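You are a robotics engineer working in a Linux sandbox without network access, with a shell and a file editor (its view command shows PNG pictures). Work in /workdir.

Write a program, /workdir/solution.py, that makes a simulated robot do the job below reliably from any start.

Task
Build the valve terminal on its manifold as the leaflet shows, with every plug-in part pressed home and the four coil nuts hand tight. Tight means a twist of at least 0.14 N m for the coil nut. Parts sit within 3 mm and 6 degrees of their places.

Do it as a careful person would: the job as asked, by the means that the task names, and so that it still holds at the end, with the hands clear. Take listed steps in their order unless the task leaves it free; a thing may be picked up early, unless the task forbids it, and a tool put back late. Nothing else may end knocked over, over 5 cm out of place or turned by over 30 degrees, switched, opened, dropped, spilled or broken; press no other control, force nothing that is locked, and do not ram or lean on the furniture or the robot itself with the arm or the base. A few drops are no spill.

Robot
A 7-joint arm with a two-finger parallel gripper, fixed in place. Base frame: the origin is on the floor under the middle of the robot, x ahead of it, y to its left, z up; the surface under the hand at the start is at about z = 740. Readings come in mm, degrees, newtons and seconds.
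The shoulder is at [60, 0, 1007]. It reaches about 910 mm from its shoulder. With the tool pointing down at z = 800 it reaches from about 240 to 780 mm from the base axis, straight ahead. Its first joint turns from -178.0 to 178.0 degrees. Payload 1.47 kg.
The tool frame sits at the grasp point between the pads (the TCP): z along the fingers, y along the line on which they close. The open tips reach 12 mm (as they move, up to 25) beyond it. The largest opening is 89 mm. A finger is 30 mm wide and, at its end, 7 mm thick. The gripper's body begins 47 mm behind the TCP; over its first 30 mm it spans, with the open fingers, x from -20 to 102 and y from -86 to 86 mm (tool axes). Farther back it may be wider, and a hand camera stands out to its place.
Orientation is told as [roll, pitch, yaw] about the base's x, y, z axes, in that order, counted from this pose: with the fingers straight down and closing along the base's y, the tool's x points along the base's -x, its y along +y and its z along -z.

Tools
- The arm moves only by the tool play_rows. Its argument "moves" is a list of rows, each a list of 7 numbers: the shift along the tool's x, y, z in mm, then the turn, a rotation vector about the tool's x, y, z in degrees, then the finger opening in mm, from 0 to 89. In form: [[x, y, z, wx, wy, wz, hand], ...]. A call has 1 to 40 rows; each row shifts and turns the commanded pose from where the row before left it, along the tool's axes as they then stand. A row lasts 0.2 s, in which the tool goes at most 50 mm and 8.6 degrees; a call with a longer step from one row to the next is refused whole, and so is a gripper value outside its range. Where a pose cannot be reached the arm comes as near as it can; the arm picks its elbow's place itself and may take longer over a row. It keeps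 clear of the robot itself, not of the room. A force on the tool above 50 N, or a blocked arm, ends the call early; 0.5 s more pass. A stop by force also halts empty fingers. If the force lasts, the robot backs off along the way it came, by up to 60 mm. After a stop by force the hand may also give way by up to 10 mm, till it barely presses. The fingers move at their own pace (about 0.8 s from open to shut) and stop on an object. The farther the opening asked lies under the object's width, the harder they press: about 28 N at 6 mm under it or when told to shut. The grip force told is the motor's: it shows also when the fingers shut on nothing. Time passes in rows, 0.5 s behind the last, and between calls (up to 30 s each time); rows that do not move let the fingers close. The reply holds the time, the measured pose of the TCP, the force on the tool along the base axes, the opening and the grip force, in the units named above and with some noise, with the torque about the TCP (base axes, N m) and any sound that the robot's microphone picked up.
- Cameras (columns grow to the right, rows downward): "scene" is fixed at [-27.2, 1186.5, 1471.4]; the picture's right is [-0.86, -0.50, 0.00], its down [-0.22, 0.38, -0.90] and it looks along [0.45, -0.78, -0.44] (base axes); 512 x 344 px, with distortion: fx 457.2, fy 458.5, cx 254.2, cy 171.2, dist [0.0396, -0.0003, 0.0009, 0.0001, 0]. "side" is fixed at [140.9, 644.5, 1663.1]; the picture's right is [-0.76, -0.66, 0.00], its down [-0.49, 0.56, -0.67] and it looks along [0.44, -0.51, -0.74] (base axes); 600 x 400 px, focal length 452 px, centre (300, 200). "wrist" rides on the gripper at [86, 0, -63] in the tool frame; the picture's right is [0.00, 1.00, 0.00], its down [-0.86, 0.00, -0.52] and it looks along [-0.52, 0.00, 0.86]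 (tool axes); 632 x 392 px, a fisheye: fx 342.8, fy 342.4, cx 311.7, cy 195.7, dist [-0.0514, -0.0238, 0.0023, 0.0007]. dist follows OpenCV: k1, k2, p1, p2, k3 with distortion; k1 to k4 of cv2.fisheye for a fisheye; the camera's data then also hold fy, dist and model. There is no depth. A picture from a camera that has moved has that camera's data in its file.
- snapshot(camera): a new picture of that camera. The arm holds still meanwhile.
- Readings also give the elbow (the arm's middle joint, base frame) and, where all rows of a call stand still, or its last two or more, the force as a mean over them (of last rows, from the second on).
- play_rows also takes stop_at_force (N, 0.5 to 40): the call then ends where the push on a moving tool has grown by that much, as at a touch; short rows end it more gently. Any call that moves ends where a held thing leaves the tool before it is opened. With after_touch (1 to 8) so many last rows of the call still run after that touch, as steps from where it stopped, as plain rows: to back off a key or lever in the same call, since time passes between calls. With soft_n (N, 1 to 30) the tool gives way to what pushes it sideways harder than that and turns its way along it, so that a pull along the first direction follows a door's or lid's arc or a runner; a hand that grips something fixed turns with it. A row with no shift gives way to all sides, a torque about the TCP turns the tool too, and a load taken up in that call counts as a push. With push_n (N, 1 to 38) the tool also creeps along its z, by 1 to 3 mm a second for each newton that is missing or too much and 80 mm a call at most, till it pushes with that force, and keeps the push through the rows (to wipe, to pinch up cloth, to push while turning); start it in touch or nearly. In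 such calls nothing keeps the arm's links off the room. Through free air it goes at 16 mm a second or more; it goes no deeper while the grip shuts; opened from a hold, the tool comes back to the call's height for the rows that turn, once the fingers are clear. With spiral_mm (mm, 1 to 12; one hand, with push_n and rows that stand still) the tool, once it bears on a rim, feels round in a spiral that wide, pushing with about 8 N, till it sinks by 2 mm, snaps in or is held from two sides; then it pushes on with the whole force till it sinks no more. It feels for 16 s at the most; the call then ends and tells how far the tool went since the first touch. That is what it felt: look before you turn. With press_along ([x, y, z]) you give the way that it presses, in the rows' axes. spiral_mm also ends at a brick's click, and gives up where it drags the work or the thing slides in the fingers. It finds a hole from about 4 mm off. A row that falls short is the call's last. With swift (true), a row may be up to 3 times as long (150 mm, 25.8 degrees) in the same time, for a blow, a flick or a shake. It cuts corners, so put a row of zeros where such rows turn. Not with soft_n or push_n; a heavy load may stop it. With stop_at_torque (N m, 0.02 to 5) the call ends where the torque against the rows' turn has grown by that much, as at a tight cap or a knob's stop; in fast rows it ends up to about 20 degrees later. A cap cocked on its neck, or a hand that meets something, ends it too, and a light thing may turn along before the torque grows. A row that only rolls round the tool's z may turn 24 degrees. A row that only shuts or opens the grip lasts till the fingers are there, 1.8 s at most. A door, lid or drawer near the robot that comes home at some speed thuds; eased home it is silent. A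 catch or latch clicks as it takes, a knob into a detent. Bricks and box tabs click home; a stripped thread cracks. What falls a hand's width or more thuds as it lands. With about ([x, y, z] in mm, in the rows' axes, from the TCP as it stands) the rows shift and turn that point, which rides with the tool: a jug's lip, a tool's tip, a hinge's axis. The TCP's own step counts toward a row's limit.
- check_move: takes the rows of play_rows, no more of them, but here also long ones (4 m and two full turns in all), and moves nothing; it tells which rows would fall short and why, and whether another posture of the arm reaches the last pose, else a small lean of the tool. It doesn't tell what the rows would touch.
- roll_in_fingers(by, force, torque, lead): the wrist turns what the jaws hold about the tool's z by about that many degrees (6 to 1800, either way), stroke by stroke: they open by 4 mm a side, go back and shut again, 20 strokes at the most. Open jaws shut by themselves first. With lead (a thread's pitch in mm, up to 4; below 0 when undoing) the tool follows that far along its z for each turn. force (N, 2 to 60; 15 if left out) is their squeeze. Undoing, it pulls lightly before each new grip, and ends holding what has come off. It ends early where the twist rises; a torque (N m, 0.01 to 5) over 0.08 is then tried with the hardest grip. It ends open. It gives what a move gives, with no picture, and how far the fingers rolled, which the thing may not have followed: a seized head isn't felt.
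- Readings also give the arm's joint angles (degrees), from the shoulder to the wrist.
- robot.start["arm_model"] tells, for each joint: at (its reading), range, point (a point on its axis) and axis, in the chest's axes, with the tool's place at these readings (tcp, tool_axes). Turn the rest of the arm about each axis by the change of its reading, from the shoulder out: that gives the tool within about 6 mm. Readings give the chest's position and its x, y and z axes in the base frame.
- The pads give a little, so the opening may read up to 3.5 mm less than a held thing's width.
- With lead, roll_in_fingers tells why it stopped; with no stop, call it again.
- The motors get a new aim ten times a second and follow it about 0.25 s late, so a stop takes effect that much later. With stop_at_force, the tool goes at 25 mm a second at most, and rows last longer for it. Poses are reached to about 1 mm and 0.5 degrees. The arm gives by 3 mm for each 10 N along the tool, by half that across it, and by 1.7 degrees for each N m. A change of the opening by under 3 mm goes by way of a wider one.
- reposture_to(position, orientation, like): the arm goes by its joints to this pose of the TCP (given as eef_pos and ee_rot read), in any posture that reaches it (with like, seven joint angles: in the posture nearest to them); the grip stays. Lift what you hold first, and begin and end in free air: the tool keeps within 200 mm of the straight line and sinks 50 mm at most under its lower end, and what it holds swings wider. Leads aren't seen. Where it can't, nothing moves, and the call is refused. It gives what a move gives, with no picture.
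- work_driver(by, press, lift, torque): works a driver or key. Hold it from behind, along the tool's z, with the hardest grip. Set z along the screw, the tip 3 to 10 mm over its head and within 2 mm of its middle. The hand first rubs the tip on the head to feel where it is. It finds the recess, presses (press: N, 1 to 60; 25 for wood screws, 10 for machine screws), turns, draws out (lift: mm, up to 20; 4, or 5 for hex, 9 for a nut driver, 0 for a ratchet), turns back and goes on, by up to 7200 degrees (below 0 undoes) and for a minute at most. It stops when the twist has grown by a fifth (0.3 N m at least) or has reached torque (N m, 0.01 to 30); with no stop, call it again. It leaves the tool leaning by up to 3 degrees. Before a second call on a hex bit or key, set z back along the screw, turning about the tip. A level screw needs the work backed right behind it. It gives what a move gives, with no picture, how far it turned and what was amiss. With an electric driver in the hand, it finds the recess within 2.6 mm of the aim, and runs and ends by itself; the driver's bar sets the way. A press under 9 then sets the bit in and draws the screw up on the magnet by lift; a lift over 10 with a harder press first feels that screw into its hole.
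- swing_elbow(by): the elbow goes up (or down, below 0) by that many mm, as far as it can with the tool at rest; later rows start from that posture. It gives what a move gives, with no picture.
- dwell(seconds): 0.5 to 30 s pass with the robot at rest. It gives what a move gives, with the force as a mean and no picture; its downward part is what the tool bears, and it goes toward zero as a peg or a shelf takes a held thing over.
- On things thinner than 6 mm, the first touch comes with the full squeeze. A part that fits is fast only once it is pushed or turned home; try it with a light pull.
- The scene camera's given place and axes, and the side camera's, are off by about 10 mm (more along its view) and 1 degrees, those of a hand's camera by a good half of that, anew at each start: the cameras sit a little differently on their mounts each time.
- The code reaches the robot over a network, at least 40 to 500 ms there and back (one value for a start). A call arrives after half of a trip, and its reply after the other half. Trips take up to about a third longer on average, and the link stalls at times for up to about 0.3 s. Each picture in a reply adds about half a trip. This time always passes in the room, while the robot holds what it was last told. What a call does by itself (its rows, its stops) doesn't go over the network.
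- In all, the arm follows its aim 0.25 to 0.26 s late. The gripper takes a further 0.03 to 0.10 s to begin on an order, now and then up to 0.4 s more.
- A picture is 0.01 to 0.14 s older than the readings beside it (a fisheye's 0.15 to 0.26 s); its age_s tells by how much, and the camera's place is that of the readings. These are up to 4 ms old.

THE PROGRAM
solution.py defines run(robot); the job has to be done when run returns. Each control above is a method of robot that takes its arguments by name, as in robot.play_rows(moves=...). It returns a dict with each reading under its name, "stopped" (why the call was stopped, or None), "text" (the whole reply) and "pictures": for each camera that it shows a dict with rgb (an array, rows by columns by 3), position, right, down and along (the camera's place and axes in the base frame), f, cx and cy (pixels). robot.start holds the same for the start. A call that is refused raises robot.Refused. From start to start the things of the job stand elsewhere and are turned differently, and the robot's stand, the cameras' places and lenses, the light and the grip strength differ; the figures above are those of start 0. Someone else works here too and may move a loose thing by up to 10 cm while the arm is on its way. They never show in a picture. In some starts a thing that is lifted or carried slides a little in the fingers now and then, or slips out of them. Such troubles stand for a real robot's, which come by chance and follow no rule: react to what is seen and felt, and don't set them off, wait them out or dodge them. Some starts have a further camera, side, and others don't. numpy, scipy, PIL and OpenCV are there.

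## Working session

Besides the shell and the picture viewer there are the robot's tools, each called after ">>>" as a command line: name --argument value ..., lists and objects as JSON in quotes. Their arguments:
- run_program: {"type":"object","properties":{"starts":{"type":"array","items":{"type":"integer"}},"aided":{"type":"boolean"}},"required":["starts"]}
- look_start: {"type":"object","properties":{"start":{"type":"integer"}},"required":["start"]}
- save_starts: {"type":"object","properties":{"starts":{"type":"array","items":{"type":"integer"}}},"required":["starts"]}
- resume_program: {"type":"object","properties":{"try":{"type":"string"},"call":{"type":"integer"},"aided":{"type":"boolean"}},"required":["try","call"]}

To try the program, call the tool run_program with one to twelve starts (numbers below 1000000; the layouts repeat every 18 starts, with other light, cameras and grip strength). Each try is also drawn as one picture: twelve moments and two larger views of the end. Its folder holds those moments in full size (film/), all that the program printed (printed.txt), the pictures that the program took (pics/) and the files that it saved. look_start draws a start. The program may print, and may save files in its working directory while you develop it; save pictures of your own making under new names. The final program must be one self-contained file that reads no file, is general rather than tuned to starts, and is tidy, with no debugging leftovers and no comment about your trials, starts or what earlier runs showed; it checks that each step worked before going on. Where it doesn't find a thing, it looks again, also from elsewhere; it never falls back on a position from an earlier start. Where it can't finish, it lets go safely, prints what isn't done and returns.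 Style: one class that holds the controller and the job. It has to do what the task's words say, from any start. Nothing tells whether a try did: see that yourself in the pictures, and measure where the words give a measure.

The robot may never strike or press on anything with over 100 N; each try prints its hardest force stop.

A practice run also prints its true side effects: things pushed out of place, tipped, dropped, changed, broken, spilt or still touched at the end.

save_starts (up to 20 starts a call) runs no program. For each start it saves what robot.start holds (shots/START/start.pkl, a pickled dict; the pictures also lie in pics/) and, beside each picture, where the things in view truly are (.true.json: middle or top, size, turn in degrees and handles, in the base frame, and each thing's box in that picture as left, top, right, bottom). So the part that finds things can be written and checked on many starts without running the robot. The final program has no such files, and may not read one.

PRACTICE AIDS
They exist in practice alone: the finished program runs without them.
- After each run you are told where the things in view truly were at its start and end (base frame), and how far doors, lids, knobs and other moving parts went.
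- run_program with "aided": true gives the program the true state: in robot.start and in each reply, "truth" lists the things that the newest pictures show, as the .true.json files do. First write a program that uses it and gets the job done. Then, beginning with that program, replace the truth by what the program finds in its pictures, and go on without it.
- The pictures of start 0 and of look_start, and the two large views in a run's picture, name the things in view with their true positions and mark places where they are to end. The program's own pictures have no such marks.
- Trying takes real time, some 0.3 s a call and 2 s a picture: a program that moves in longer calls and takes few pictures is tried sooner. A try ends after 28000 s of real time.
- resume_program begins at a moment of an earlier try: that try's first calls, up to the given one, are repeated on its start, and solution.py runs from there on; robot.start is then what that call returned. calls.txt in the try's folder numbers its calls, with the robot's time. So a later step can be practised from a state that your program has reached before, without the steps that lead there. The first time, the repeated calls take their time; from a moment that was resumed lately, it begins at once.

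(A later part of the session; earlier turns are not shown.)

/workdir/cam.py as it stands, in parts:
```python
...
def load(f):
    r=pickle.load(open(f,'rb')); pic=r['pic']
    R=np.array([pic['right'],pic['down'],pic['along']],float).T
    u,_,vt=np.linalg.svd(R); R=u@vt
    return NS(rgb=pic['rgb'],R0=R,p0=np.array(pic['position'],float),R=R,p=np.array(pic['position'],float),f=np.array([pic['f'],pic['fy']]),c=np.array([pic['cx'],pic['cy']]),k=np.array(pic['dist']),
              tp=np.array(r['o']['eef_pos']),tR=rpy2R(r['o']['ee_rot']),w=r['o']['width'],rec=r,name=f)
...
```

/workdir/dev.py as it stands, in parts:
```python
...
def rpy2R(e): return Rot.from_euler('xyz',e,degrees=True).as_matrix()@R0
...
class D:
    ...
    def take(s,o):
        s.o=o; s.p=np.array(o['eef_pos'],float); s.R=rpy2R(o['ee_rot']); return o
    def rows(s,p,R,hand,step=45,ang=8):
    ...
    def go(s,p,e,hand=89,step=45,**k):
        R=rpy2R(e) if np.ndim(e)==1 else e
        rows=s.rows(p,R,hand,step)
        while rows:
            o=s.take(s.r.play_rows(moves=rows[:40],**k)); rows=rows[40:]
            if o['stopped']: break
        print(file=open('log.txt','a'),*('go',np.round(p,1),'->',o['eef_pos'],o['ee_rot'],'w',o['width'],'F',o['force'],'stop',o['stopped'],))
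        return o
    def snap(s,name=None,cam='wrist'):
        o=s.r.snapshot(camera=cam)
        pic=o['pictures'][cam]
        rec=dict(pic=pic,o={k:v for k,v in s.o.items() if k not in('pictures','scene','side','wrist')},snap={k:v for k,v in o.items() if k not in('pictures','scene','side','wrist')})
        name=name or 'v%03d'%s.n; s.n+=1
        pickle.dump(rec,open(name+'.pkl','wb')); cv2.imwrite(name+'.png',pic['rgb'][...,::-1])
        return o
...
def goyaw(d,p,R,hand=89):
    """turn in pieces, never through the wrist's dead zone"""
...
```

```bash
cd /workdir && cat findman_proto.py && cat calall.py && cat fitparts.py && cat mont.py && cat collect_proto.py
```

```text
from geo import *
from mont import mont
def loadstart(i):
    d=pickle.load(open(f'shots/{i}/start.pkl','rb')); pickle.dump(dict(pic=d['pictures']['wrist'],o=d),open('/tmp/x.pkl','wb')); return load('/tmp/x.pkl')
def find_manifold(v,res=2.):
    best=(-9,)
    im=np.log(v.rgb.astype(np.float32)+10); red=im[...,0]-im[...,1]; lum=im.mean(2); dark=cv2.GaussianBlur(lum,(0,0),8)-lum; yel=im[...,0]-im[...,2]
    yel=cv2.morphologyEx(yel,cv2.MORPH_TOPHAT,np.ones((15,15)))
    X,Y=np.meshgrid(np.arange(-70,60,res),np.arange(-210,180,res),indexing='ij')
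    t1=-((abs(X)<36)&(Y>-196)&(Y<161)|(X<0)&(X>-62)&(Y>-198)&(Y<170)).astype(np.float32)
    t2=sum(((abs(X+46)<7)&(abs(Y-y)<w)) for y,w in [(141,17),(-135,16),(-173,16)]+[(46*k,10) for k in range(-2,3)]).astype(np.float32)[:int(32/res)]
    t3=sum(np.exp(-((X-x*s)**2+(Y-y)**2)/32) for x,y in [(21,141)]+[(16,46*k) for k in range(-2,3)] for s in(-1,1)).astype(np.float32)
    A,B=np.meshgrid(np.arange(-250,250,res),np.arange(-550,550,res),indexing='ij')
    for yaw in range(-24,25,2):
        c,s=np.cos(np.radians(yaw)),np.sin(np.radians(yaw)); x,y=580+c*A-s*B,s*A+c*B; sc=0
        for ft,z,t in((red.clip(-0.05,0.2),774,t1),(dark.clip(-.3,.3),746,t2),(yel.clip(0,.5),778,t3)):
            uv=project(v,np.stack([x,y,0*x+z],-1)).astype(np.float32)
            m=cv2.matchTemplate(cv2.remap(ft,uv[...,0],uv[...,1],cv2.INTER_LINEAR,borderValue=float(np.median(ft)))+np.random.randn(*x.shape).astype(np.float32)*.01,t,cv2.TM_CCOEFF_NORMED)
            sc=sc+m[:A.shape[0]-X.shape[0]+1]
        i,j=np.unravel_index(sc.argmax(),sc.shape)
        if sc[i,j]>best[0]: best=(sc[i,j],x[i+int(70/res),j+int(210/res)],y[i+int(70/res),j+int(210/res)],yaw)
    return best
if __name__=='__main__':
  out=[];M={}
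  for i in range(18):
    v=loadstart(i); b=find_manifold(v); print(i,np.round(b,2)); M[i]=b[1:]
    R=Rot.from_euler('z',b[3],degrees=True).as_matrix()
    im=rectify(v,np.array([b[1],b[2],774])+R@[80,230,0],-R[:,1],-R[:,0],480,170,1)[...,::-1].copy(); cv2.rectangle(im,(230-161,80-36),(230+196,80+36),(0,0,255),1); out.append(im)
  mont(out,'v/m.png',3,1); pickle.dump(M,open('man_rough.pkl','wb'))
from geo import *
import io,contextlib
np.set_printoptions(suppress=True,linewidth=200)
def build(g):
    so=[box(-36,36,-196,161,6,34),box(-55.6,44.6,-198.4,170.5,0,6)]
    for x,y in [(21,141)]+[(16,46*k) for k in range(-2,3)]: so+=[rod(-x,y,3.9,34,41),rod(x,y,2.9,34,41)]
    ma=[box(-52.8,-39.1,y-w,y+w,6,6.2) for y,w in [(141,17),(-135,15.9),(-173,15.9)]+[(46*k,9.8) for k in range(-2,3)]]
    return so,ma
M=pickle.load(open('man_rough.pkl','rb')); out={}
for i in range(18):
    vs=[load(f'data/{i}/c{k}.pkl') for k in range(6)]+[load(f'data/{i}/s{k}.pkl') for k in('02','04','12','14')]
    with contextlib.redirect_stdout(io.StringIO()) as f:
        g,po,cal,_=geofit(vs,build,{},[M[i][0],M[i][1],740,0,0,0],np.zeros(6),True,gap=4,rads=(25,20,16,12,9,6,4,3,2,2))
    print(i,f.getvalue()[3:].replace('\n',' ')); out[i]=(po,cal)
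pickle.dump(out,open('cal_all.pkl','wb'))
from geo import *
from mont import mont
np.set_printoptions(suppress=True,linewidth=200)
cal=np.load('cal0b.npy'); ims=[]
def go(nm,build,g,pose,pf=(1,1,0,0,0,1),fix=()):
    vs=[load(f) for f in sorted(glob.glob(f'runs/003_start0/{nm}[0-9].pkl'))]
    print(nm); r=geofit(vs,build,g,pose,cal,gap=1.5,posefree=pf,rads=(6,4,3,2,2,1.5),fix=fix)
    ims.extend(draw(v,v.uv,3,240) for v in vs[:3:2]); return r,vs
def valve(g):
    return [box(-g.L,g.L,-g.W,g.W,0,g.h1),box(-g.L,g.step,-g.W,g.W,g.h1,g.h2),rod(g.sx,0,g.sr,g.h1,g.sh),rod(g.f1,0,g.fr,g.fz0,g.fz),rod(g.f2,0,g.fr,g.fz0,g.fz),rod(g.f1,0,4,g.h2,g.fz0),rod(g.f2,0,4,g.h2,g.fz0)],[]
go('valve',valve,dict(L=32,W=11,h1=20,step=0,h2=30,sx=16,sr=4,sh=55,f1=-24,f2=-10,fr=5,fz=40,fz0=37),[364,317,740,0,0,134])
def coil(g):
    return [box(g.x0,g.x1,-g.W,g.W,0,g.h),box(g.x1,g.x2,-g.w,g.w,g.z0,g.z1)],[rod(0,0,g.r,g.h,g.h+.01)]
go('coil',coil,dict(x0=-14,x1=14,W=12,h=26,x2=23,w=8,z0=4,z1=22,r=5),[690-2,-33+4,740,0,0,-153+90])
def nut(g): return [rod(0,0,g.R,0,g.h)],[rod(0,0,g.r,g.h,g.h+.01)]
go('nut',nut,dict(R=11,h=12,r=4),[448,-45,740,0,0,0],(1,1,0,0,0,0))
def plate(g): return [box(-g.L,g.L,-g.W,g.W,0,g.h)],[]
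rp=go('plate',plate,dict(L=32,W=11,h=20),[478,27,740,0,0,180])
def sil(g): return [rod(0,0,g.R,g.z1,g.h),rod(0,0,g.r1,g.z0,g.z1),rod(0,0,g.r0,0,g.z0)],[]
go('sil',sil,dict(R=8,z1=20,h=48,r1=7,z0=14,r0=4),[469,-265,740,0,0,0],(1,1,0,0,0,0))
def bus(g): return [box(-g.L,g.L,-g.W,g.W,0,g.h),rod(g.cx,0,g.cr,g.h,g.ch)],[box(-g.a,g.a,-g.b,g.b,g.h,g.h+.1)]
rb=go('bus',bus,dict(L=32,W=17,h=42,cx=16,cr=6,ch=52,a=30,b=15),[657,210,743,0,-5,207],(1,1,1,1,1,1))
mont(ims,'v/m.png',4,1)
out=[]
for ((g,po,_,_),vs),z in ((rp,rp[0][0]['h']),(rb,rb[0][0]['h'])):
    R=Rot.from_euler('xyz',po[3:],degrees=True).as_matrix()
    out.append(rectify(vs[2],po[:3]+R@[-40,20,z],R[:,0],-R[:,1],80,40,0.1)[...,::-1])
for f in ('m12','m13','m16','m17'):
    v=load(f'runs/003_start0/{f}.pkl'); setcal(v,cal)
    out.append(rectify(v,np.array([582.81,34.18,774.1])+[30,-120,0],[0,-1,0],[-1,0,0],80,40,0.1)[...,::-1])
mont(out,'v/m2.png',2,1)
import sys,cv2,numpy as np
def mont(fs,out,cols=3,scale=1.0,rot=False,crop=None):
    ims=[cv2.imread(f) if isinstance(f,str) else f for f in fs]
    if crop: ims=[i[crop[1]:crop[3],crop[0]:crop[2]] for i in ims]
    if rot: ims=[i[::-1,::-1] for i in ims]
    ims=[cv2.resize(i,None,fx=scale,fy=scale,interpolation=cv2.INTER_CUBIC if scale>1 else cv2.INTER_AREA) for i in ims]
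    h=max(i.shape[0] for i in ims); w=max(i.shape[1] for i in ims)
    ims=[cv2.copyMakeBorder(i,0,h-i.shape[0],0,w-i.shape[1],cv2.BORDER_CONSTANT) for i in ims]
    while len(ims)%cols: ims.append(np.zeros_like(ims[0]))
    cv2.imwrite(out,np.vstack([np.hstack(ims[i:i+cols]) for i in range(0,len(ims),cols)]))
if __name__=='__main__':
    a=sys.argv
    mont(a[4:],'/workdir/v/m.png',int(a[1]),float(a[2]),a[3]=='r')
import sys,os; sys.path.insert(0,'/workdir')
from dev import *
def run(robot):
    d=D(robot); lay=int(os.getcwd().split('start')[-1])%18
    mx,my,_=pickle.load(open('/workdir/man_rough.pkl','rb'))[lay]
    az=lambda p: np.degrees(np.arctan2(p[1],p[0]-60))
    def look(name,tg,dist,rel,lean=0,side=0):
        p,R=view_pose(tg,dist,az(tg)+rel,lean,side); p,R=view_pose(tg,dist,az(p)+rel,lean,side)
        goyaw(d,p,R); d.take(robot.play_rows(moves=[[0,0,0,0,0,0,89]]*2)); d.snap(name)
    if d.o['joint angles'][6]>0: rels=(25,90,170,190,270,335); s=1
    else: rels=(335,270,190,170,90,25); s=-1
    goyaw(d,np.array([mx-100,my,1000]),rpy2R([0,0,az([mx-100,my])+rels[0]]))
    for k,(rel,y,lean,side) in enumerate(zip(rels,(60,60,60,-80,-80,-80),(0,0,0,10,0,0),(0,0,0,-20,0,0))):
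        look('c%d'%k,(mx,my+y,770),190,rel,lean,side)
    look('l0',(mx+290,my-80,830),260,rels[-1],-20)
    look('l1',(mx+280,my-140,800),170,rels[-1],-20)
    look('l2',(mx+280,my-50,800),170,rels[-1],-20)
    d.go(d.p+[-150,0,80],d.R)
    for sweep,rel in enumerate((270,90) if s>0 else (90,270)):
        ys=np.arange(-480,481,160.)
        for k,y in enumerate(ys if rel==270 else ys[::-1]):
            tg=np.array([mx+30,my+y,740]); rad=tg-[60,0,740]; r=np.linalg.norm(rad); u=rad/r
            eye=np.array([60,0,1060])+u*min(r,520)+np.cross([0,0,1],u)*(50 if rel==270 else -50)
            a=tg-eye; a/=np.linalg.norm(a); right=u*(1 if rel==270 else -1); right=right-a*(right@a); right/=np.linalg.norm(right)
            Rc=np.array([right,np.cross(a,right),a]).T; Rm=np.array([[0,-.856,-.517],[1,0,0],[0,-.517,.856]]); R=Rot.from_matrix(Rc@Rm.T).as_matrix()
            goyaw(d,eye-R@CAMP,R); d.take(robot.play_rows(moves=[[0,0,0,0,0,0,89]]*2)); d.snap('s%d%d'%(sweep,k))
```

View /workdir/start0/pics/000_side.png

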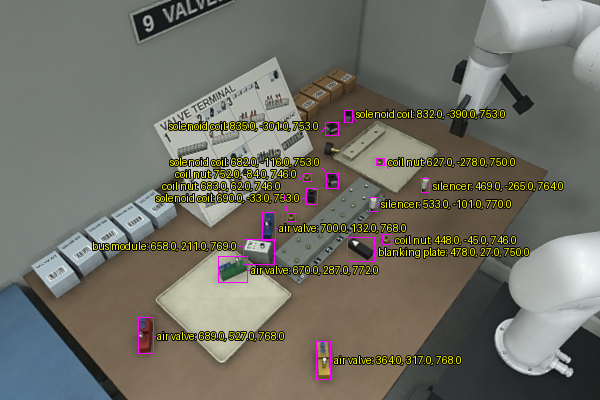

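```bash
cd /workdir && cat mosaic.py; python3 -c "
import pickle,json
r=pickle.load(open('data/0/s03.pkl','rb'))
for t in r['snap']['truth']: print(t)
d=pickle.load(open('shots/0/start.pkl','rb'))
print(d['arm_model'])
print(d.keys())
"; ls runs; cat shots/0/*scene.true.json | head -50; ls shots/0
```

```text
from geo import *
from mont import mont
C=pickle.load(open('cal_all.pkl','rb')); out=[]
def mosaic(i,z=746,res=1.25,x0=480,y0=720,w=1440,h=840):
    po,cal=C[i]; a,b=np.meshgrid(np.arange(0,w,res),np.arange(0,h,res)); P=np.stack([po[0]+x0-b,po[1]+y0-a,0*a+z],-1); acc=0; W=1e-30
    for f in sorted(glob.glob(f'data/{i}/s??.pkl')):
        v=load(f); setcal(v,cal); uv=project(v,P).astype(np.float32); ok=fingermask(v,uv.reshape(-1,2)).reshape(a.shape)
        wt=ok*(300/np.linalg.norm(P-v.p,axis=-1))**40; acc=acc+wt[...,None]*cv2.remap(v.rgb,uv[...,0],uv[...,1],1); W=W+wt
    im=np.ascontiguousarray((acc/W[...,None]).astype(np.uint8)[...,::-1])
    for k in range(-700,701,100): cv2.putText(im,'|%d'%k,(int((y0-k)/res),12),0,0.4,(0,255,255),1)
    for k in range(-300,500,100): cv2.putText(im,'_%d'%k,(0,int((x0-k)/res)),0,0.4,(0,255,255),1)
    return im
if __name__=='__main__': mont([mosaic(i,res=1.6) for i in (0,2,11,12)],'v/m.png',2,1)
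{'name': 'solenoid coil', 'centre': [682.0, -116.0, 753.0], 'size': [24.0, 37.0, 26.0], 'yaw': 56.0, 'tilt': 0, 'foot_top_z': [740.0, 766.0]}
{'name': 'solenoid coil', 'centre': [690.0, -33.0, 753.0], 'size': [24.0, 37.0, 26.0], 'yaw': -153.0, 'tilt': 0, 'foot_top_z': [740.0, 766.0]}
{'name': 'solenoid coil', 'centre': [832.0, -390.0, 753.0], 'size': [24.0, 37.0, 26.0], 'yaw': 35.0, 'tilt': 0, 'foot_top_z': [740.0, 766.0]}
{'name': 'solenoid coil', 'centre': [835.0, -301.0, 753.0], 'size': [24.0, 37.0, 26.0], 'yaw': -18.0, 'tilt': 0, 'foot_top_z': [740.0, 766.0]}
{'name': 'air valve', 'centre': [700.0, 132.0, 768.0], 'size': [22.0, 64.0, 56.0], 'yaw': 35.0, 'tilt': 0, 'foot_top_z': [740.0, 795.0]}
{'name': 'coil nut', 'centre': [752.0, -84.0, 746.0], 'size': [22.0, 22.0, 12.0], 'yaw': 15.0, 'tilt': 0, 'foot_top_z': [740.0, 752.0]}
{'name': 'air valve', 'centre': [670.0, 287.0, 772.0], 'size': [22.0, 64.0, 56.0], 'yaw': 161.0, 'tilt': 0, 'foot_top_z': [744.0, 799.0]}
{'name': 'coil nut', 'centre': [683.0, 62.0, 746.0], 'size': [22.0, 22.0, 12.0], 'yaw': 144.0, 'tilt': 0, 'foot_top_z': [740.0, 752.0]}
{'name': 'air valve', 'centre': [364.0, 317.0, 768.0], 'size': [22.0, 64.0, 56.0], 'yaw': 44.0, 'tilt': 0, 'foot_top_z': [740.0, 795.0]}
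{'name': 'coil nut', 'centre': [627.0, -278.0, 750.0], 'size': [22.0, 22.0, 12.0], 'yaw': -140.0, 'tilt': 0, 'foot_top_z': [744.0, 756.0]}
{'name': 'air valve', 'centre': [689.0, 527.0, 768.0], 'size': [22.0, 64.0, 56.0], 'yaw': 50.0, 'tilt': 0, 'foot_top_z': [740.0, 795.0]}
{'name': 'coil nut', 'centre': [448.0, -45.0, 746.0], 'size': [22.0, 22.0, 12.0], 'yaw': 13.0, 'tilt': 0, 'foot_top_z': [740.0, 752.0]}
{'name': 'blanking plate', 'centre': [478.0, 27.0, 750.0], 'size': [22.0, 64.0, 20.0], 'yaw': 90.0, 'tilt': 0, 'foot_top_z': [740.0, 760.0]}
{'name': 'bus module', 'centre': [658.0, 211.0, 769.0], 'size': [34.0, 64.0, 52.0], 'yaw': 117.0, 'tilt': 6, 'foot_top_z': [740.0, 798.0]}
{'name': 'silencer', 'centre': [533.0, -101.0, 770.0], 'size': [16.0, 16.0, 48.0], 'yaw': -104.0, 'tilt': 0, 'foot_top_z': [746.0, 794.0]}
{'name': 'silencer', 'centre': [469.0, -265.0, 764.0], 'size': [16.0, 16.0, 48.0], 'yaw': 42.0, 'tilt': 0, 'foot_top_z': [740.0, 788.0]}
{'at': [-39.65, -18.61, 7.57, 118.59, 2.45, 79.88, 147.09], 'range': [[-175.0, 175.0], [-116.0, 118.0], [-175.0, 175.0], [-3.0, 181.0], [-175.0, 175.0], [-95.0, 178.0], [-175.0, 175.0]], 'point': [[60.0, 0.0, 0.0], [60.0, 0.0, 0.0], [-12.0, 59.7, 277.7], [30.4, 33.5, 294.3], [326.7, -154.3, 310.3], [326.7, -154.3, 310.3], [390.5, -195.5, 213.3]], 'axis': [[0.0, 0.0, 1.0], [0.6382, 0.7699, 0.0], [-0.2457, 0.2037, 0.9477], [0.5365, 0.8429, -0.042], [0.8265, -0.5348, -0.1757], [0.5432, 0.8396, 0.0], [0.0, 0.0, -1.0]], 'slides': [False, False, False, False, False, False, False], 'tcp': [390.5, -195.5, 63.5], 'tool_axes': [[-1.0, 0.0, 0.0], [0.0, 1.0, 0.0], [0.0, 0.0, -1.0]]}
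dict_keys(['stopped', 'text', 'time_s', 'eef_pos', 'ee_rot', 'force', 'ft_torque', 'width', 'finger_force', 'joint angles', 'elbow', 'chest position', 'chest axes', 'pictures', 'arm_model'])
002_start0
003_start0
004_start0
005_start0
005_start4
006_start1
006_start2
006_start3
006_start5
006_start6
006_start7
006_start8
006_start9
007_start10
007_start11
007_start12
007_start13
007_start14
007_start15
007_start16
007_start17
pics
start.pklcat: 'shots/0/*scene.true.json': No such file or directory
```

```bash
cd /workdir && python3 -c "
import pickle,numpy as np
from cam import *
C=pickle.load(open('cal_all.pkl','rb')); print(C[0])
for n in ['c0','c2','c4','s03']:
    v=load(f'data/0/{n}.pkl'); print(v.p0-(v.tp+v.tR@[86.06,0,-63]))
"
cat > ex.py <<'EOF'
from dev import *
np.set_printoptions(suppress=True,precision=2,linewidth=200)
def L(*a): print(*a,file=open('log.txt','a'))
def short(o): return {k:v for k,v in o.items() if k not in('pictures','truth','text','elbow','chest position','chest axes','joint angles','time_s','wrist','scene','side',"joints allow a turn about the tool's z of")}
class X(D):
    def play(s,rows,tag='',**k):
        o=s.take(s.r.play_rows(moves=[[float(x) for x in r] for r in rows],**k)); L(tag,k,short(o)); return o
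    def fine(s,p,R,hand,tol=0.35,n=6):
        p=np.array(p,float)
        for i in range(n):
            rv=np.degrees(Rot.from_matrix(s.R.T@R).as_rotvec()); e=s.R.T@(p-s.p)
            if np.linalg.norm(e[:2])<tol and abs(e[2])<1 and np.linalg.norm(rv)<0.4: break
            s.take(s.r.play_rows(moves=s.rows(p,R,hand)+[[0,0,0,0,0,0,hand]]*1))
            L(' fine',s.p-p,np.degrees(Rot.from_matrix(R.T@s.R).as_rotvec()))
    def pick(s,c,yaw,tipz,w,close=None):
        R=rpy2R([0,0,yaw]); 
        goyaw(s,np.array([c[0],c[1],900.]),R,w+24); s.go([c[0],c[1],tipz+25+50],R,w+24); s.fine([c[0],c[1],tipz+25+30],R,w+24)
        s.play([[0,0,10,0,0,0,w+24]]*3,'down'); s.play([[0,0,0,0,0,0,w-8 if close is None else close]]*2,'close')
        s.go([c[0],c[1],900],R,w-8 if close is None else close)
EOF
cat > solution.py <<'EOF'
import sys,os; sys.path.insert(0,'/workdir')
from ex import *
M=np.array([582.0,34.0])
def run(robot):
    d=X(robot)
    d.pick([478,27],180,746,22)
    R=rpy2R([0,0,180]); h=14
    d.snap('held')
    z=774+6+25
    d.go([M[0],M[1],z+30],R,h); d.fine([M[0],M[1],z+12],R,h)
    d.snap('above')
    for i in range(20):
        o=d.play([[0,0,1,0,0,0,h],[0,0,0,0,0,0,h],[0,0,0,0,0,0,h]],'step')
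        if i==0 or 'click' in o['text']: L(o['text'][:900])
        if o['force'][2]>35: break
    d.snap('seated')
    for i in range(14):
        o=d.play([[0,0,-1,0,0,0,h],[0,0,0,0,0,0,h],[0,0,0,0,0,0,h]],'up')
        if o['force'][2]<-5: break
    d.play([[0,0,0,0,0,0,34]]); d.go(d.p+[0,0,80],R,34); d.snap('after')
EOF
```

```text
(array([5.82830285e+02, 3.42448221e+01, 7.40000000e+02, 0.00000000e+00,
       0.00000000e+00, 2.47987761e-02]), array([-4.15655364,  3.84141373,  7.73509051, -0.07841013,  0.14626137,
       -0.30208253]))
[-1.33989206 -0.00238514  0.90009595]
[-1.02059807  0.30303688  0.95025654]
[-1.03827451  0.66991338  0.64998895]
[-1.0292122   0.22213782  0.68344189]
```

>>> run_program --starts '[0]' --aided true

```text
start 0: the program ran to its end; ended at 67 s after 50 calls; force stops 0; side effects: none; picture: runs/008_start0/film.png
truly, at the start (base frame, mm): solenoid coil middle [682.0, -116.0, 753.0], turned 56.0 degrees; solenoid coil middle [690.0, -33.0, 753.0], turned -153.0 degrees; solenoid coil middle [832.0, -390.0, 753.0], turned 35.0 degrees; solenoid coil middle [835.0, -301.0, 753.0], turned -18.0 degrees; air valve middle [700.0, 132.0, 768.0], turned 35.0 degrees; coil nut middle [752.0, -84.0, 746.0], turned 15.0 degrees; air valve middle [670.0, 287.0, 772.0], turned 161.0 degrees; coil nut middle [683.0, 62.0, 746.0], turned 144.0 degrees; air valve middle [364.0, 317.0, 768.0], turned 44.0 degrees; coil nut middle [627.0, -278.0, 750.0], turned -140.0 degrees; air valve middle [689.0, 527.0, 768.0], turned 50.0 degrees; coil nut middle [448.0, -45.0, 746.0], turned 13.0 degrees; blanking plate middle [478.0, 27.0, 750.0], turned 90.0 degrees; bus module middle [658.0, 211.0, 769.0], turned 117.0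 degrees; silencer middle [533.0, -101.0, 770.0], turned -104.0 degrees; silencer middle [469.0, -265.0, 764.0], turned 42.0 degrees
truly, at the end (base frame, mm): solenoid coil middle [682.0, -116.0, 753.0], turned 56.0 degrees; solenoid coil middle [690.0, -33.0, 753.0], turned -153.0 degrees; solenoid coil middle [832.0, -390.0, 753.0], turned 35.0 degrees; solenoid coil middle [835.0, -301.0, 753.0], turned -18.0 degrees; air valve middle [700.0, 132.0, 768.0], turned 35.0 degrees; coil nut middle [752.0, -84.0, 746.0], turned 15.0 degrees; air valve middle [670.0, 287.0, 772.0], turned 161.0 degrees; coil nut middle [683.0, 62.0, 746.0], turned 144.0 degrees; air valve middle [364.0, 317.0, 768.0], turned 44.0 degrees; coil nut middle [627.0, -278.0, 750.0], turned -140.0 degrees; air valve middle [689.0, 527.0, 768.0], turned 50.0 degrees; coil nut middle [448.0, -45.0, 746.0], turned 13.0 degrees; blanking plate middle [586.0, 34.0, 788.0], turned 90.0 degrees; bus module middle [658.0, 211.0, 769.0], turned 117.0 degrees; silencer middle [533.0, -101.0, 770.0], turned -104.0 degrees; silencer middle [469.0, -265.0, 764.0], turned 42.0 degrees
```

```bash
cd /workdir && cut -c1-260 runs/008_start0/log.txt | sed -e "s/'stopped'/st/; s/'eef_pos'/p/; s/'ee_rot'/r/; s/'finger_force'/ff/; s/'ft_torque'/T/" | head -70; python3 mont.py 2 1 n runs/008_start0/{held,above,seated,after}.png
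```

```text
go [478.  27. 900.] -> [477.7, 26.7, 900.2] [-0.2, -0.1, 179.9] w 46.2 F [-0.4, 0.5, -0.2] stop None
go [478  27 821] -> [479.3, 26.9, 822.5] [0.3, 0.0, -179.9] w 46.2 F [0.1, 0.4, 0.8] stop None
 fine [-0.9  0.1 -0.7] [ 0.1 -0.2  0. ]
 fine [-0.6  0.  -0.5] [0.  0.3 0. ]
 fine [0.3 0.1 0.6] [0.  0.3 0. ]
down {} {st: None, p: [479.1, 26.7, 771.7], r: [0.0, 0.3, 180.0], 'force': [0.4, 0.1, -0.2], T: [0.04, 0.03, 0.01], 'width': 46.2, ff: 0.0}
close {} {st: None, p: [478.6, 26.8, 770.8], r: [0.0, 0.1, 180.0], 'force': [0.3, 0.1, 0.4], 'mean force': [0.17, -0.19, 0.12], T: [0.04, 0.03, -0.01], 'width': 22.1, ff: 27.8}
go [478  27 900] -> [477.9, 28.4, 901.2] [0.0, 0.2, -180.0] w 22.1 F [-0.5, 0.8, -1.1] stop None
go [582.  34. 835.] -> [581.8, 32.8, 834.4] [-0.2, -0.3, -180.0] w 22.1 F [0.1, 0.2, -0.7] stop None
 fine [-0.2 -0.2 -0.6] [-0.2 -0.  -0. ]
step {} {st: None, p: [581.9, 34.1, 815.2], r: [0.2, 0.0, 180.0], 'force': [0.0, -0.2, -0.6], 'mean force': [-0.08, -0.03, -0.3], T: [0.0, 0.02, -0.01], 'width': 22.1, ff: 27.8}
time_s: 20.3
eef_pos: [581.9, 34.1, 815.2]
ee_rot: [0.2, 0.0, 180.0]
force: [0.0, -0.2, -0.6]
mean force: [-0.08, -0.03, -0.3]
ft_torque: [0.0, 0.02, -0.01]
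width: 22.1
finger_force: 27.8
joint angles: [-3.2, 21.8, 7.4, 115.3, -4.4, 43.1, 6.9]
elbow: [218.4, -4.6, 1261.7]
joints allow a turn about the tool's z of: [210.0, -220.0]
chest position: [0.0, -0.0, 1006.9]
chest axes: [[1.0, 0.0, 0.0], [0.0, 1.0, 0.0], [0.0, 0.0, 1.0]]
step {} {st: None, p: [581.8, 34.0, 814.4], r: [0.2, 0.0, 180.0], 'force': [-0.8, 0.8, 0.4], 'mean force': [-0.06, 0.07, -0.23], T: [0.01, -0.01, -0.01], 'width': 22.1, ff: 27.4}
step {} {st: None, p: [582.0, 33.9, 813.1], r: [0.2, 0.0, 180.0], 'force': [-0.6, -0.4, -0.6], 'mean force': [0.16, -0.15, -0.36], T: [-0.03, 0.02, -0.01], 'width': 22.1, ff: 27.9}
step {} {st: None, p: [582.3, 33.9, 812.7], r: [0.2, 0.0, 180.0], 'force': [0.4, -0.5, 1.3], 'mean force': [-0.25, -0.02, 1.07], T: [0.03, 0.05, 0.02], 'width': 22.1, ff: 27.6}
step {} {st: None, p: [582.3, 33.9, 812.7], r: [0.3, -0.1, 180.0], 'force': [-1.3, -0.6, 4.1], 'mean force': [-1.16, -0.02, 4.23], T: [-0.02, 0.09, 0.01], 'width': 22.1, ff: 27.6}
step {} {st: None, p: [582.4, 34.0, 812.7], r: [0.3, 0.0, 179.9], 'force': [-2.1, -1.2, 5.0], 'mean force': [-1.22, -1.19, 5.78], T: [0.03, 0.12, 0.03], 'width': 22.1, ff: 27.9}
step {} {st: None, p: [582.5, 34.1, 812.7], r: [0.3, 0.0, 179.9], 'force': [-0.7, -0.7, 5.0], 'mean force': [-0.93, -0.92, 5.37], T: [-0.03, 0.1, 0.01], 'width': 22.1, ff: 28.3}
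step {} {st: None, p: [582.6, 34.2, 812.5], r: [0.3, 0.0, 179.9], 'force': [-1.2, -2.3, 6.8], 'mean force': [-1.86, -0.83, 7.23], T: [-0.06, 0.18, 0.02], 'width': 22.1, ff: 27.9}
step {} {st: None, p: [584.1, 34.1, 811.4], r: [0.2, 0.3, 180.0], 'force': [1.9, 0.2, 6.6], 'mean force': [-1.3, -0.1, 7.57], T: [0.0, -0.01, 0.02], 'width': 22.1, ff: 27.7}
step {} {st: None, p: [584.2, 34.1, 811.3], r: [0.2, 0.3, 180.0], 'force': [1.5, -0.5, 7.7], 'mean force': [1.22, 0.19, 7.35], T: [-0.01, 0.08, -0.01], 'width': 22.1, ff: 27.4}
step {} {st: None, p: [584.3, 34.1, 811.3], r: [0.2, 0.2, 180.0], 'force': [0.6, -0.1, 10.7], 'mean force': [0.33, -0.13, 9.6], T: [0.06, 0.15, -0.05], 'width': 22.1, ff: 27.8}
step {} {st: None, p: [584.3, 34.1, 811.3], r: [0.2, 0.1, 180.0], 'force': [-0.4, -0.6, 12.3], 'mean force': [-0.39, -0.03, 11.25], T: [0.01, 0.2, 0.01], 'width': 22.1, ff: 28.2}
step {} {st: None, p: [584.4, 34.2, 811.3], r: [0.2, 0.1, 180.0], 'force': [-1.1, -0.6, 12.9], 'mean force': [-1.45, 0.03, 13.06], T: [0.01, 0.28, -0.03], 'width': 22.1, ff: 28.1}
step {} {st: None, p: [584.4, 34.2, 811.2], r: [0.2, 0.0, 180.0], 'force': [-2.8, -0.2, 15.2], 'mean force': [-2.4, -0.28, 15.55], T: [-0.03, 0.34, 0.01], 'width': 22.1, ff: 28.2}
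step {} {st: None, p: [584.5, 34.2, 810.9], r: [0.3, 0.0, 180.0], 'force': [-3.3, 0.1, 16.7], 'mean force': [-2.97, -0.3, 16.79], T: [0.02, 0.37, 0.0], 'width': 22.1, ff: 27.6}
step {} {st: None, p: [584.5, 34.1, 810.4], r: [0.2, 0.0, 180.0], 'force': [-2.9, -0.2, 17.0], 'mean force': [-3.19, -0.46, 16.52], T: [-0.02, 0.34, -0.03], 'width': 22.1, ff: 28.1}
step {} {st: None, p: [585.3, 34.3, 809.5], r: [0.2, 0.0, 180.0], 'force': [-3.5, -0.3, 16.4], 'mean force': [-3.37, -0.48, 18.19], T: [0.0, 0.34, 0.01], 'width': 22.1, ff: 28.2}
step {} {st: None, p: [585.1, 34.1, 808.8], r: [0.2, 0.0, 180.0], 'force': [-3.3, 0.3, 18.3], 'mean force': [-3.77, -0.47, 18.23], T: [-0.02, 0.36, 0.01], 'width': 22.1, ff: 27.8}
step {} {st: None, p: [585.4, 34.1, 808.3], r: [0.3, 0.0, 180.0], 'force': [-2.1, -1.8, 17.6], 'mean force': [-2.66, -1.01, 17.98], T: [-0.07, 0.42, 0.03], 'width': 22.1, ff: 28.2}
step {} {st: None, p: [585.6, 34.2, 807.6], r: [0.3, 0.2, 180.0], 'force': [-0.8, -0.9, 17.1], 'mean force': [-1.65, -0.78, 18.95], T: [0.02, 0.33, 0.03], 'width': 22.1, ff: 27.7}
up {} {st: None, p: [585.6, 34.2, 807.4], r: [0.3, 0.3, 180.0], 'force': [-0.4, -1.0, 16.4], 'mean force': [-0.65, -0.67, 16.1], T: [0.0, 0.23, 0.01], 'width': 22.1, ff: 27.6}
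up {} {st: None, p: [585.6, 34.2, 807.4], r: [0.3, 0.3, 180.0], 'force': [0.9, -0.3, 14.3], 'mean force': [0.2, -0.6, 14.3], T: [-0.04, 0.19, 0.01], 'width': 22.1, ff: 27.3}
up {} {st: None, p: [585.5, 34.2, 807.4], r: [0.3, 0.3, 180.0], 'force': [0.9, 0.6, 12.0], 'mean force': [1.25, -0.17, 12.64], T: [-0.01, 0.23, 0.0], 'width': 22.1, ff: 27.7}
up {} {st: None, p: [585.5, 34.2, 807.5], r: [0.3, 0.4, 180.0], 'force': [1.2, 0.5, 9.7], 'mean force': [2.08, -0.72, 10.92], T: [-0.06, 0.12, 0.0], 'width': 22.1, ff: 27.8}
up {} {st: None, p: [585.4, 34.2, 807.5], r: [0.3, 0.4, 180.0], 'force': [2.8, 0.6, 8.3], 'mean force': [2.67, -0.27, 8.61], T: [0.0, 0.1, 0.04], 'width': 22.1, ff: 27.6}
up {} {st: None, p: [585.4, 34.2, 807.5], r: [0.2, 0.5, 180.0], 'force': [3.9, -0.5, 6.2], 'mean force': [3.86, -0.2, 6.5], T: [-0.02, 0.01, -0.01], 'width': 22.1, ff: 28.2}
up {} {st: None, p: [585.4, 34.2, 807.5], r: [0.2, 0.5, 180.0], 'force': [3.6, -0.2, 5.2], 'mean force': [4.63, -0.23, 4.67], T: [-0.01, -0.03, 0.0], 'width': 22.1, ff: 27.6}
up {} {st: None, p: [585.3, 34.2, 807.6], r: [0.2, 0.6, 179.9], 'force': [4.8, 0.2, 2.6], 'mean force': [5.37, -0.43, 2.69], T: [-0.03, -0.08, 0.01], 'width': 22.1, ff: 27.8}
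up {} {st: None, p: [584.9, 34.1, 808.1], r: [0.2, 0.5, 180.0], 'force': [5.3, 0.5, 2.3], 'mean force': [5.43, 0.25, 1.7], T: [-0.03, -0.1, -0.01], 'width': 22.1, ff: 27.0}
up {} {st: None, p: [584.8, 34.2, 808.4], r: [0.3, 0.4, 179.9], 'force': [5.3, -0.7, 1.7], 'mean force': [4.94, -0.27, 2.08], T: [-0.05, -0.09, -0.03], 'width': 22.1, ff: 27.2}
up {} {st: None, p: [584.2, 34.1, 809.0], r: [0.2, 0.3, 180.0], 'force': [4.0, 0.0, 1.7], 'mean force': [3.29, 0.34, 1.32], T: [0.02, -0.05, -0.01], 'width': 22.1, ff: 27.4}
up {} {st: None, p: [584.1, 34.1, 809.1], r: [0.3, 0.2, 179.9], 'force': [3.0, -0.7, 1.3], 'mean force': [2.4, -0.1, 1.36], T: [0.0, -0.07, 0.0], 'width': 22.1, ff: 27.5}
up {} {st: None, p: [584.0, 34.2, 809.4], r: [0.3, 0.2, 179.9], 'force': [3.1, 0.2, -0.2], 'mean force': [3.3, -0.06, -0.6], T: [-0.03, -0.1, 0.02], 'width': 22.1, ff: 27.9}
up {} {st: None, p: [583.8, 34.3, 810.0], r: [0.2, 0.2, 179.9], 'force': [4.4, -0.3, -1.2], 'mean force': [4.3, 0.24, -1.73], T: [0.01, -0.12, -0.03], 'width': 22.1, ff: 27.5}
 {} {st: None, p: [583.8, 34.3, 809.8], r: [0.2, 0.3, 179.9], 'force': [-0.3, 0.6, -0.1], 'mean force': [0.23, 0.29, 0.06], T: [-0.03, -0.02, -0.04], 'width': 33.5, ff: 0.0}
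go [583.8  34.3 889.8] -> [582.1, 34.9, 889.4] [-0.2, -0.1, 179.9] w 33.5 F [-0.1, -0.1, 0.8] stop None
```

View /workdir/v/m.png

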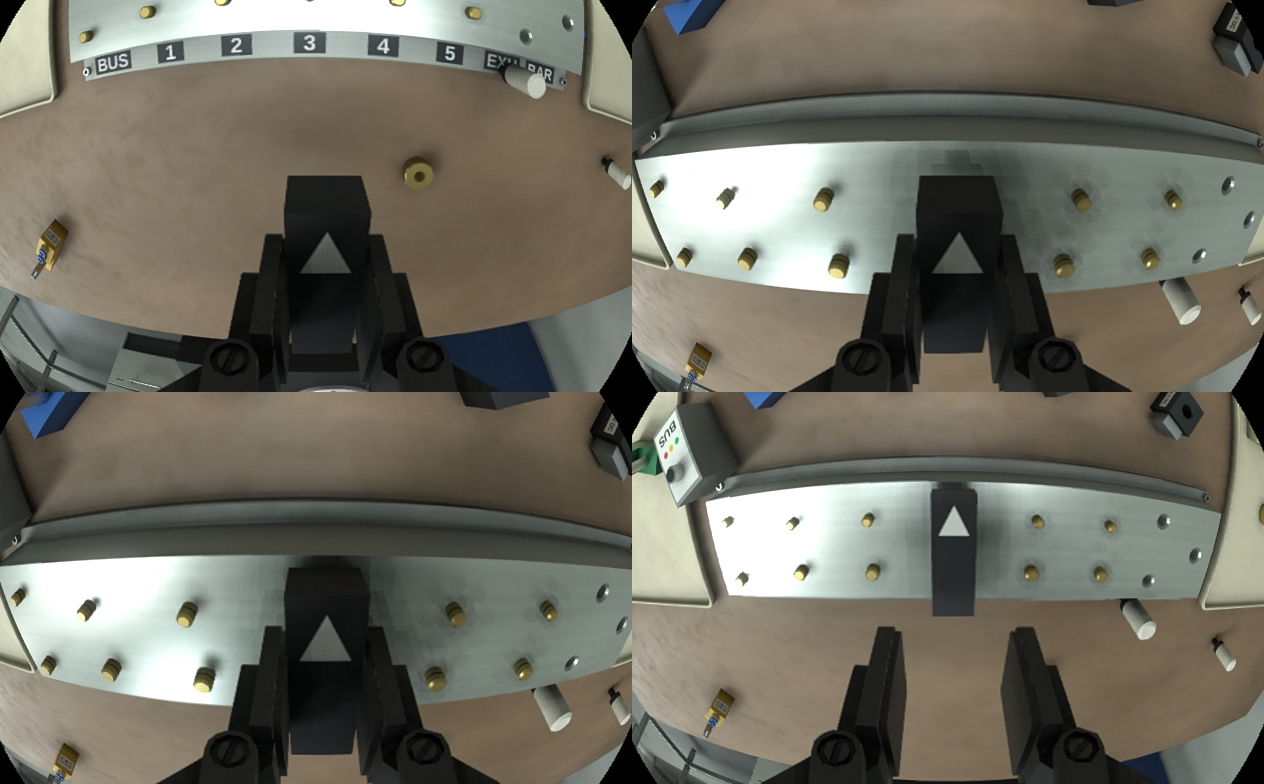

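```bash
cd /workdir && cat > ex.py <<'EOF'
from dev import *
np.set_printoptions(suppress=True,precision=2,linewidth=200)
def L(*a): print(*a,file=open('log.txt','a'))
STD=('pictures','truth','text','elbow','chest position','chest axes','joint angles','time_s','wrist','scene','side',"joints allow a turn about the tool's z of",'stopped','eef_pos','ee_rot','force','mean force','ft_torque','width','finger_force')
def short(o): return ' '.join(str(x) for x in ['t',o['time_s'],'p',o['eef_pos'],'r',o['ee_rot'],'F',o.get('mean force',o['force']),'T',o['ft_torque'],'w',o['width'],o['finger_force'],o['stopped'] or '',{k:v for k,v in o.items() if k not in STD} or ''])
def tru(o,name,near):
    c=[t for t in o.get('truth',[]) if name in t['name']]
    return min(c,key=lambda t:np.linalg.norm(np.array(t['centre'][:2])-near[:2])) if c else None
class X(D):
    def play(s,rows,tag='',**k):
        o=s.take(s.r.play_rows(moves=[[float(x) for x in r] for r in rows],**k)); L(tag,k or '',short(o)); return o
    def fine(s,p,R,hand,tol=0.35,n=6):
        p=np.array(p,float)
        for i in range(n):
            rv=np.degrees(Rot.from_matrix(s.R.T@R).as_rotvec()); e=s.R.T@(p-s.p)
            if np.linalg.norm(e[:2])<tol and abs(e[2])<1 and np.linalg.norm(rv)<0.4: break
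            s.take(s.r.play_rows(moves=s.rows(p,R,hand)+[[0,0,0,0,0,0,hand]]*1))
        L(' fine',i,s.p-p,np.degrees(Rot.from_matrix(R.T@s.R).as_rotvec()))
    def pick(s,c,yaw,tipz,w,close=None):
        R=rpy2R([0,0,yaw]); 
        goyaw(s,np.array([c[0],c[1],920.]),R,w+24); s.go([c[0],c[1],tipz+25+50],R,w+24); s.fine([c[0],c[1],tipz+25],R,w+24)
        s.play([[0,0,0,0,0,0,w-8 if close is None else close]]*2,'close'); s.g=s.p.copy()
        s.go([c[0],c[1],920],R,w-8 if close is None else close)
    def steps(s,dz,n,h,lim,tag):
        for i in range(n):
            o=s.play([[0,0,dz,0,0,0,h],[0,0,0,0,0,0,h],[0,0,0,0,0,0,h]],tag)
            if o['mean force'][2]*np.sign(dz)>lim: break
EOF
cat > solution.py <<'EOF'
import sys,os; sys.path.insert(0,'/workdir')
from ex import *
M=np.array([583.9,34.0])
def run(robot):
    d=X(robot); R=rpy2R([0,0,180])
    def put(name,xy,z0,tip,h,w,n=22):
        z=z0+tip+25
        goyaw(d,np.array([xy[0],xy[1],920]),R,h); d.go([xy[0],xy[1],z+40],R,h); d.fine([xy[0],xy[1],z+(11 if name!='coil' else 35)],R,h)
        d.snap(name+'_above')
        d.steps(1 if name!='coil' else 3,n,h,35 if name!='coil' else 15,'step')
        o=d.snap(name+'_seated'); L(tru(o,name,xy))
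        d.steps(-2,10,h,5,'up')
        d.play([[0,0,0,0,0,0,w+10]]); d.go(d.p+[0,0,80],R,w+10); o=d.snap(name+'_after'); L(tru(o,name,xy))
    d.pick([478,27],0,746,22); put('plate',M,774,6,0,22)
    d.pick([364,317],314,746,22); put('valve',M+[0,-46],774,6,0,22)
    a=np.radians(-153+90); d.pick(np.array([690,-33])-4.5*np.array([np.cos(a),np.sin(a)]),-153+90+180,746,24); put('coil',M+[15,-46],774+22,6,0,24)
EOF
```

```text
(no output)
```

>>> run_program --starts '[0]' --aided true

```text
start 0: the program ran to its end; ended at 215 s after 162 calls; force stops 0; side effects: none; picture: runs/009_start0/film.png
truly, at the start (base frame, mm): solenoid coil middle [682.0, -116.0, 753.0], turned 56.0 degrees; solenoid coil middle [690.0, -33.0, 753.0], turned -153.0 degrees; solenoid coil middle [832.0, -390.0, 753.0], turned 35.0 degrees; solenoid coil middle [835.0, -301.0, 753.0], turned -18.0 degrees; air valve middle [700.0, 132.0, 768.0], turned 35.0 degrees; coil nut middle [752.0, -84.0, 746.0], turned 15.0 degrees; air valve middle [670.0, 287.0, 772.0], turned 161.0 degrees; coil nut middle [683.0, 62.0, 746.0], turned 144.0 degrees; air valve middle [364.0, 317.0, 768.0], turned 44.0 degrees; coil nut middle [627.0, -278.0, 750.0], turned -140.0 degrees; air valve middle [689.0, 527.0, 768.0], turned 50.0 degrees; coil nut middle [448.0, -45.0, 746.0], turned 13.0 degrees; blanking plate middle [478.0, 27.0, 750.0], turned 90.0 degrees; bus module middle [658.0, 211.0, 769.0], turned 117.0 degrees; silencer middle [533.0, -101.0, 770.0], turned -104.0 degrees; silencer middle [469.0, -265.0, 764.0], turned 42.0 degrees
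truly, at the end (base frame, mm): solenoid coil middle [682.0, -116.0, 753.0], turned 56.0 degrees; solenoid coil middle [603.0, -12.0, 787.0], turned -90.0 degrees; solenoid coil middle [832.0, -390.0, 753.0], turned 35.0 degrees; solenoid coil middle [835.0, -301.0, 753.0], turned -18.0 degrees; air valve middle [700.0, 132.0, 768.0], turned 35.0 degrees; coil nut middle [752.0, -84.0, 746.0], turned 15.0 degrees; air valve middle [670.0, 287.0, 772.0], turned 161.0 degrees; coil nut middle [683.0, 62.0, 746.0], turned 144.0 degrees; air valve middle [364.0, 317.0, 768.0], turned 44.0 degrees; coil nut middle [627.0, -278.0, 750.0], turned -140.0 degrees; air valve middle [689.0, 527.0, 768.0], turned 50.0 degrees; coil nut middle [448.0, -45.0, 746.0], turned 13.0 degrees; blanking plate middle [479.0, 38.0, 751.0], turned 98.0 degrees; bus module middle [658.0, 211.0, 769.0], turned 117.0 degrees; silencer middle [533.0, -101.0, 770.0], turned -104.0 degrees; silencer middle [469.0, -265.0, 764.0], turned 42.0 degrees
```

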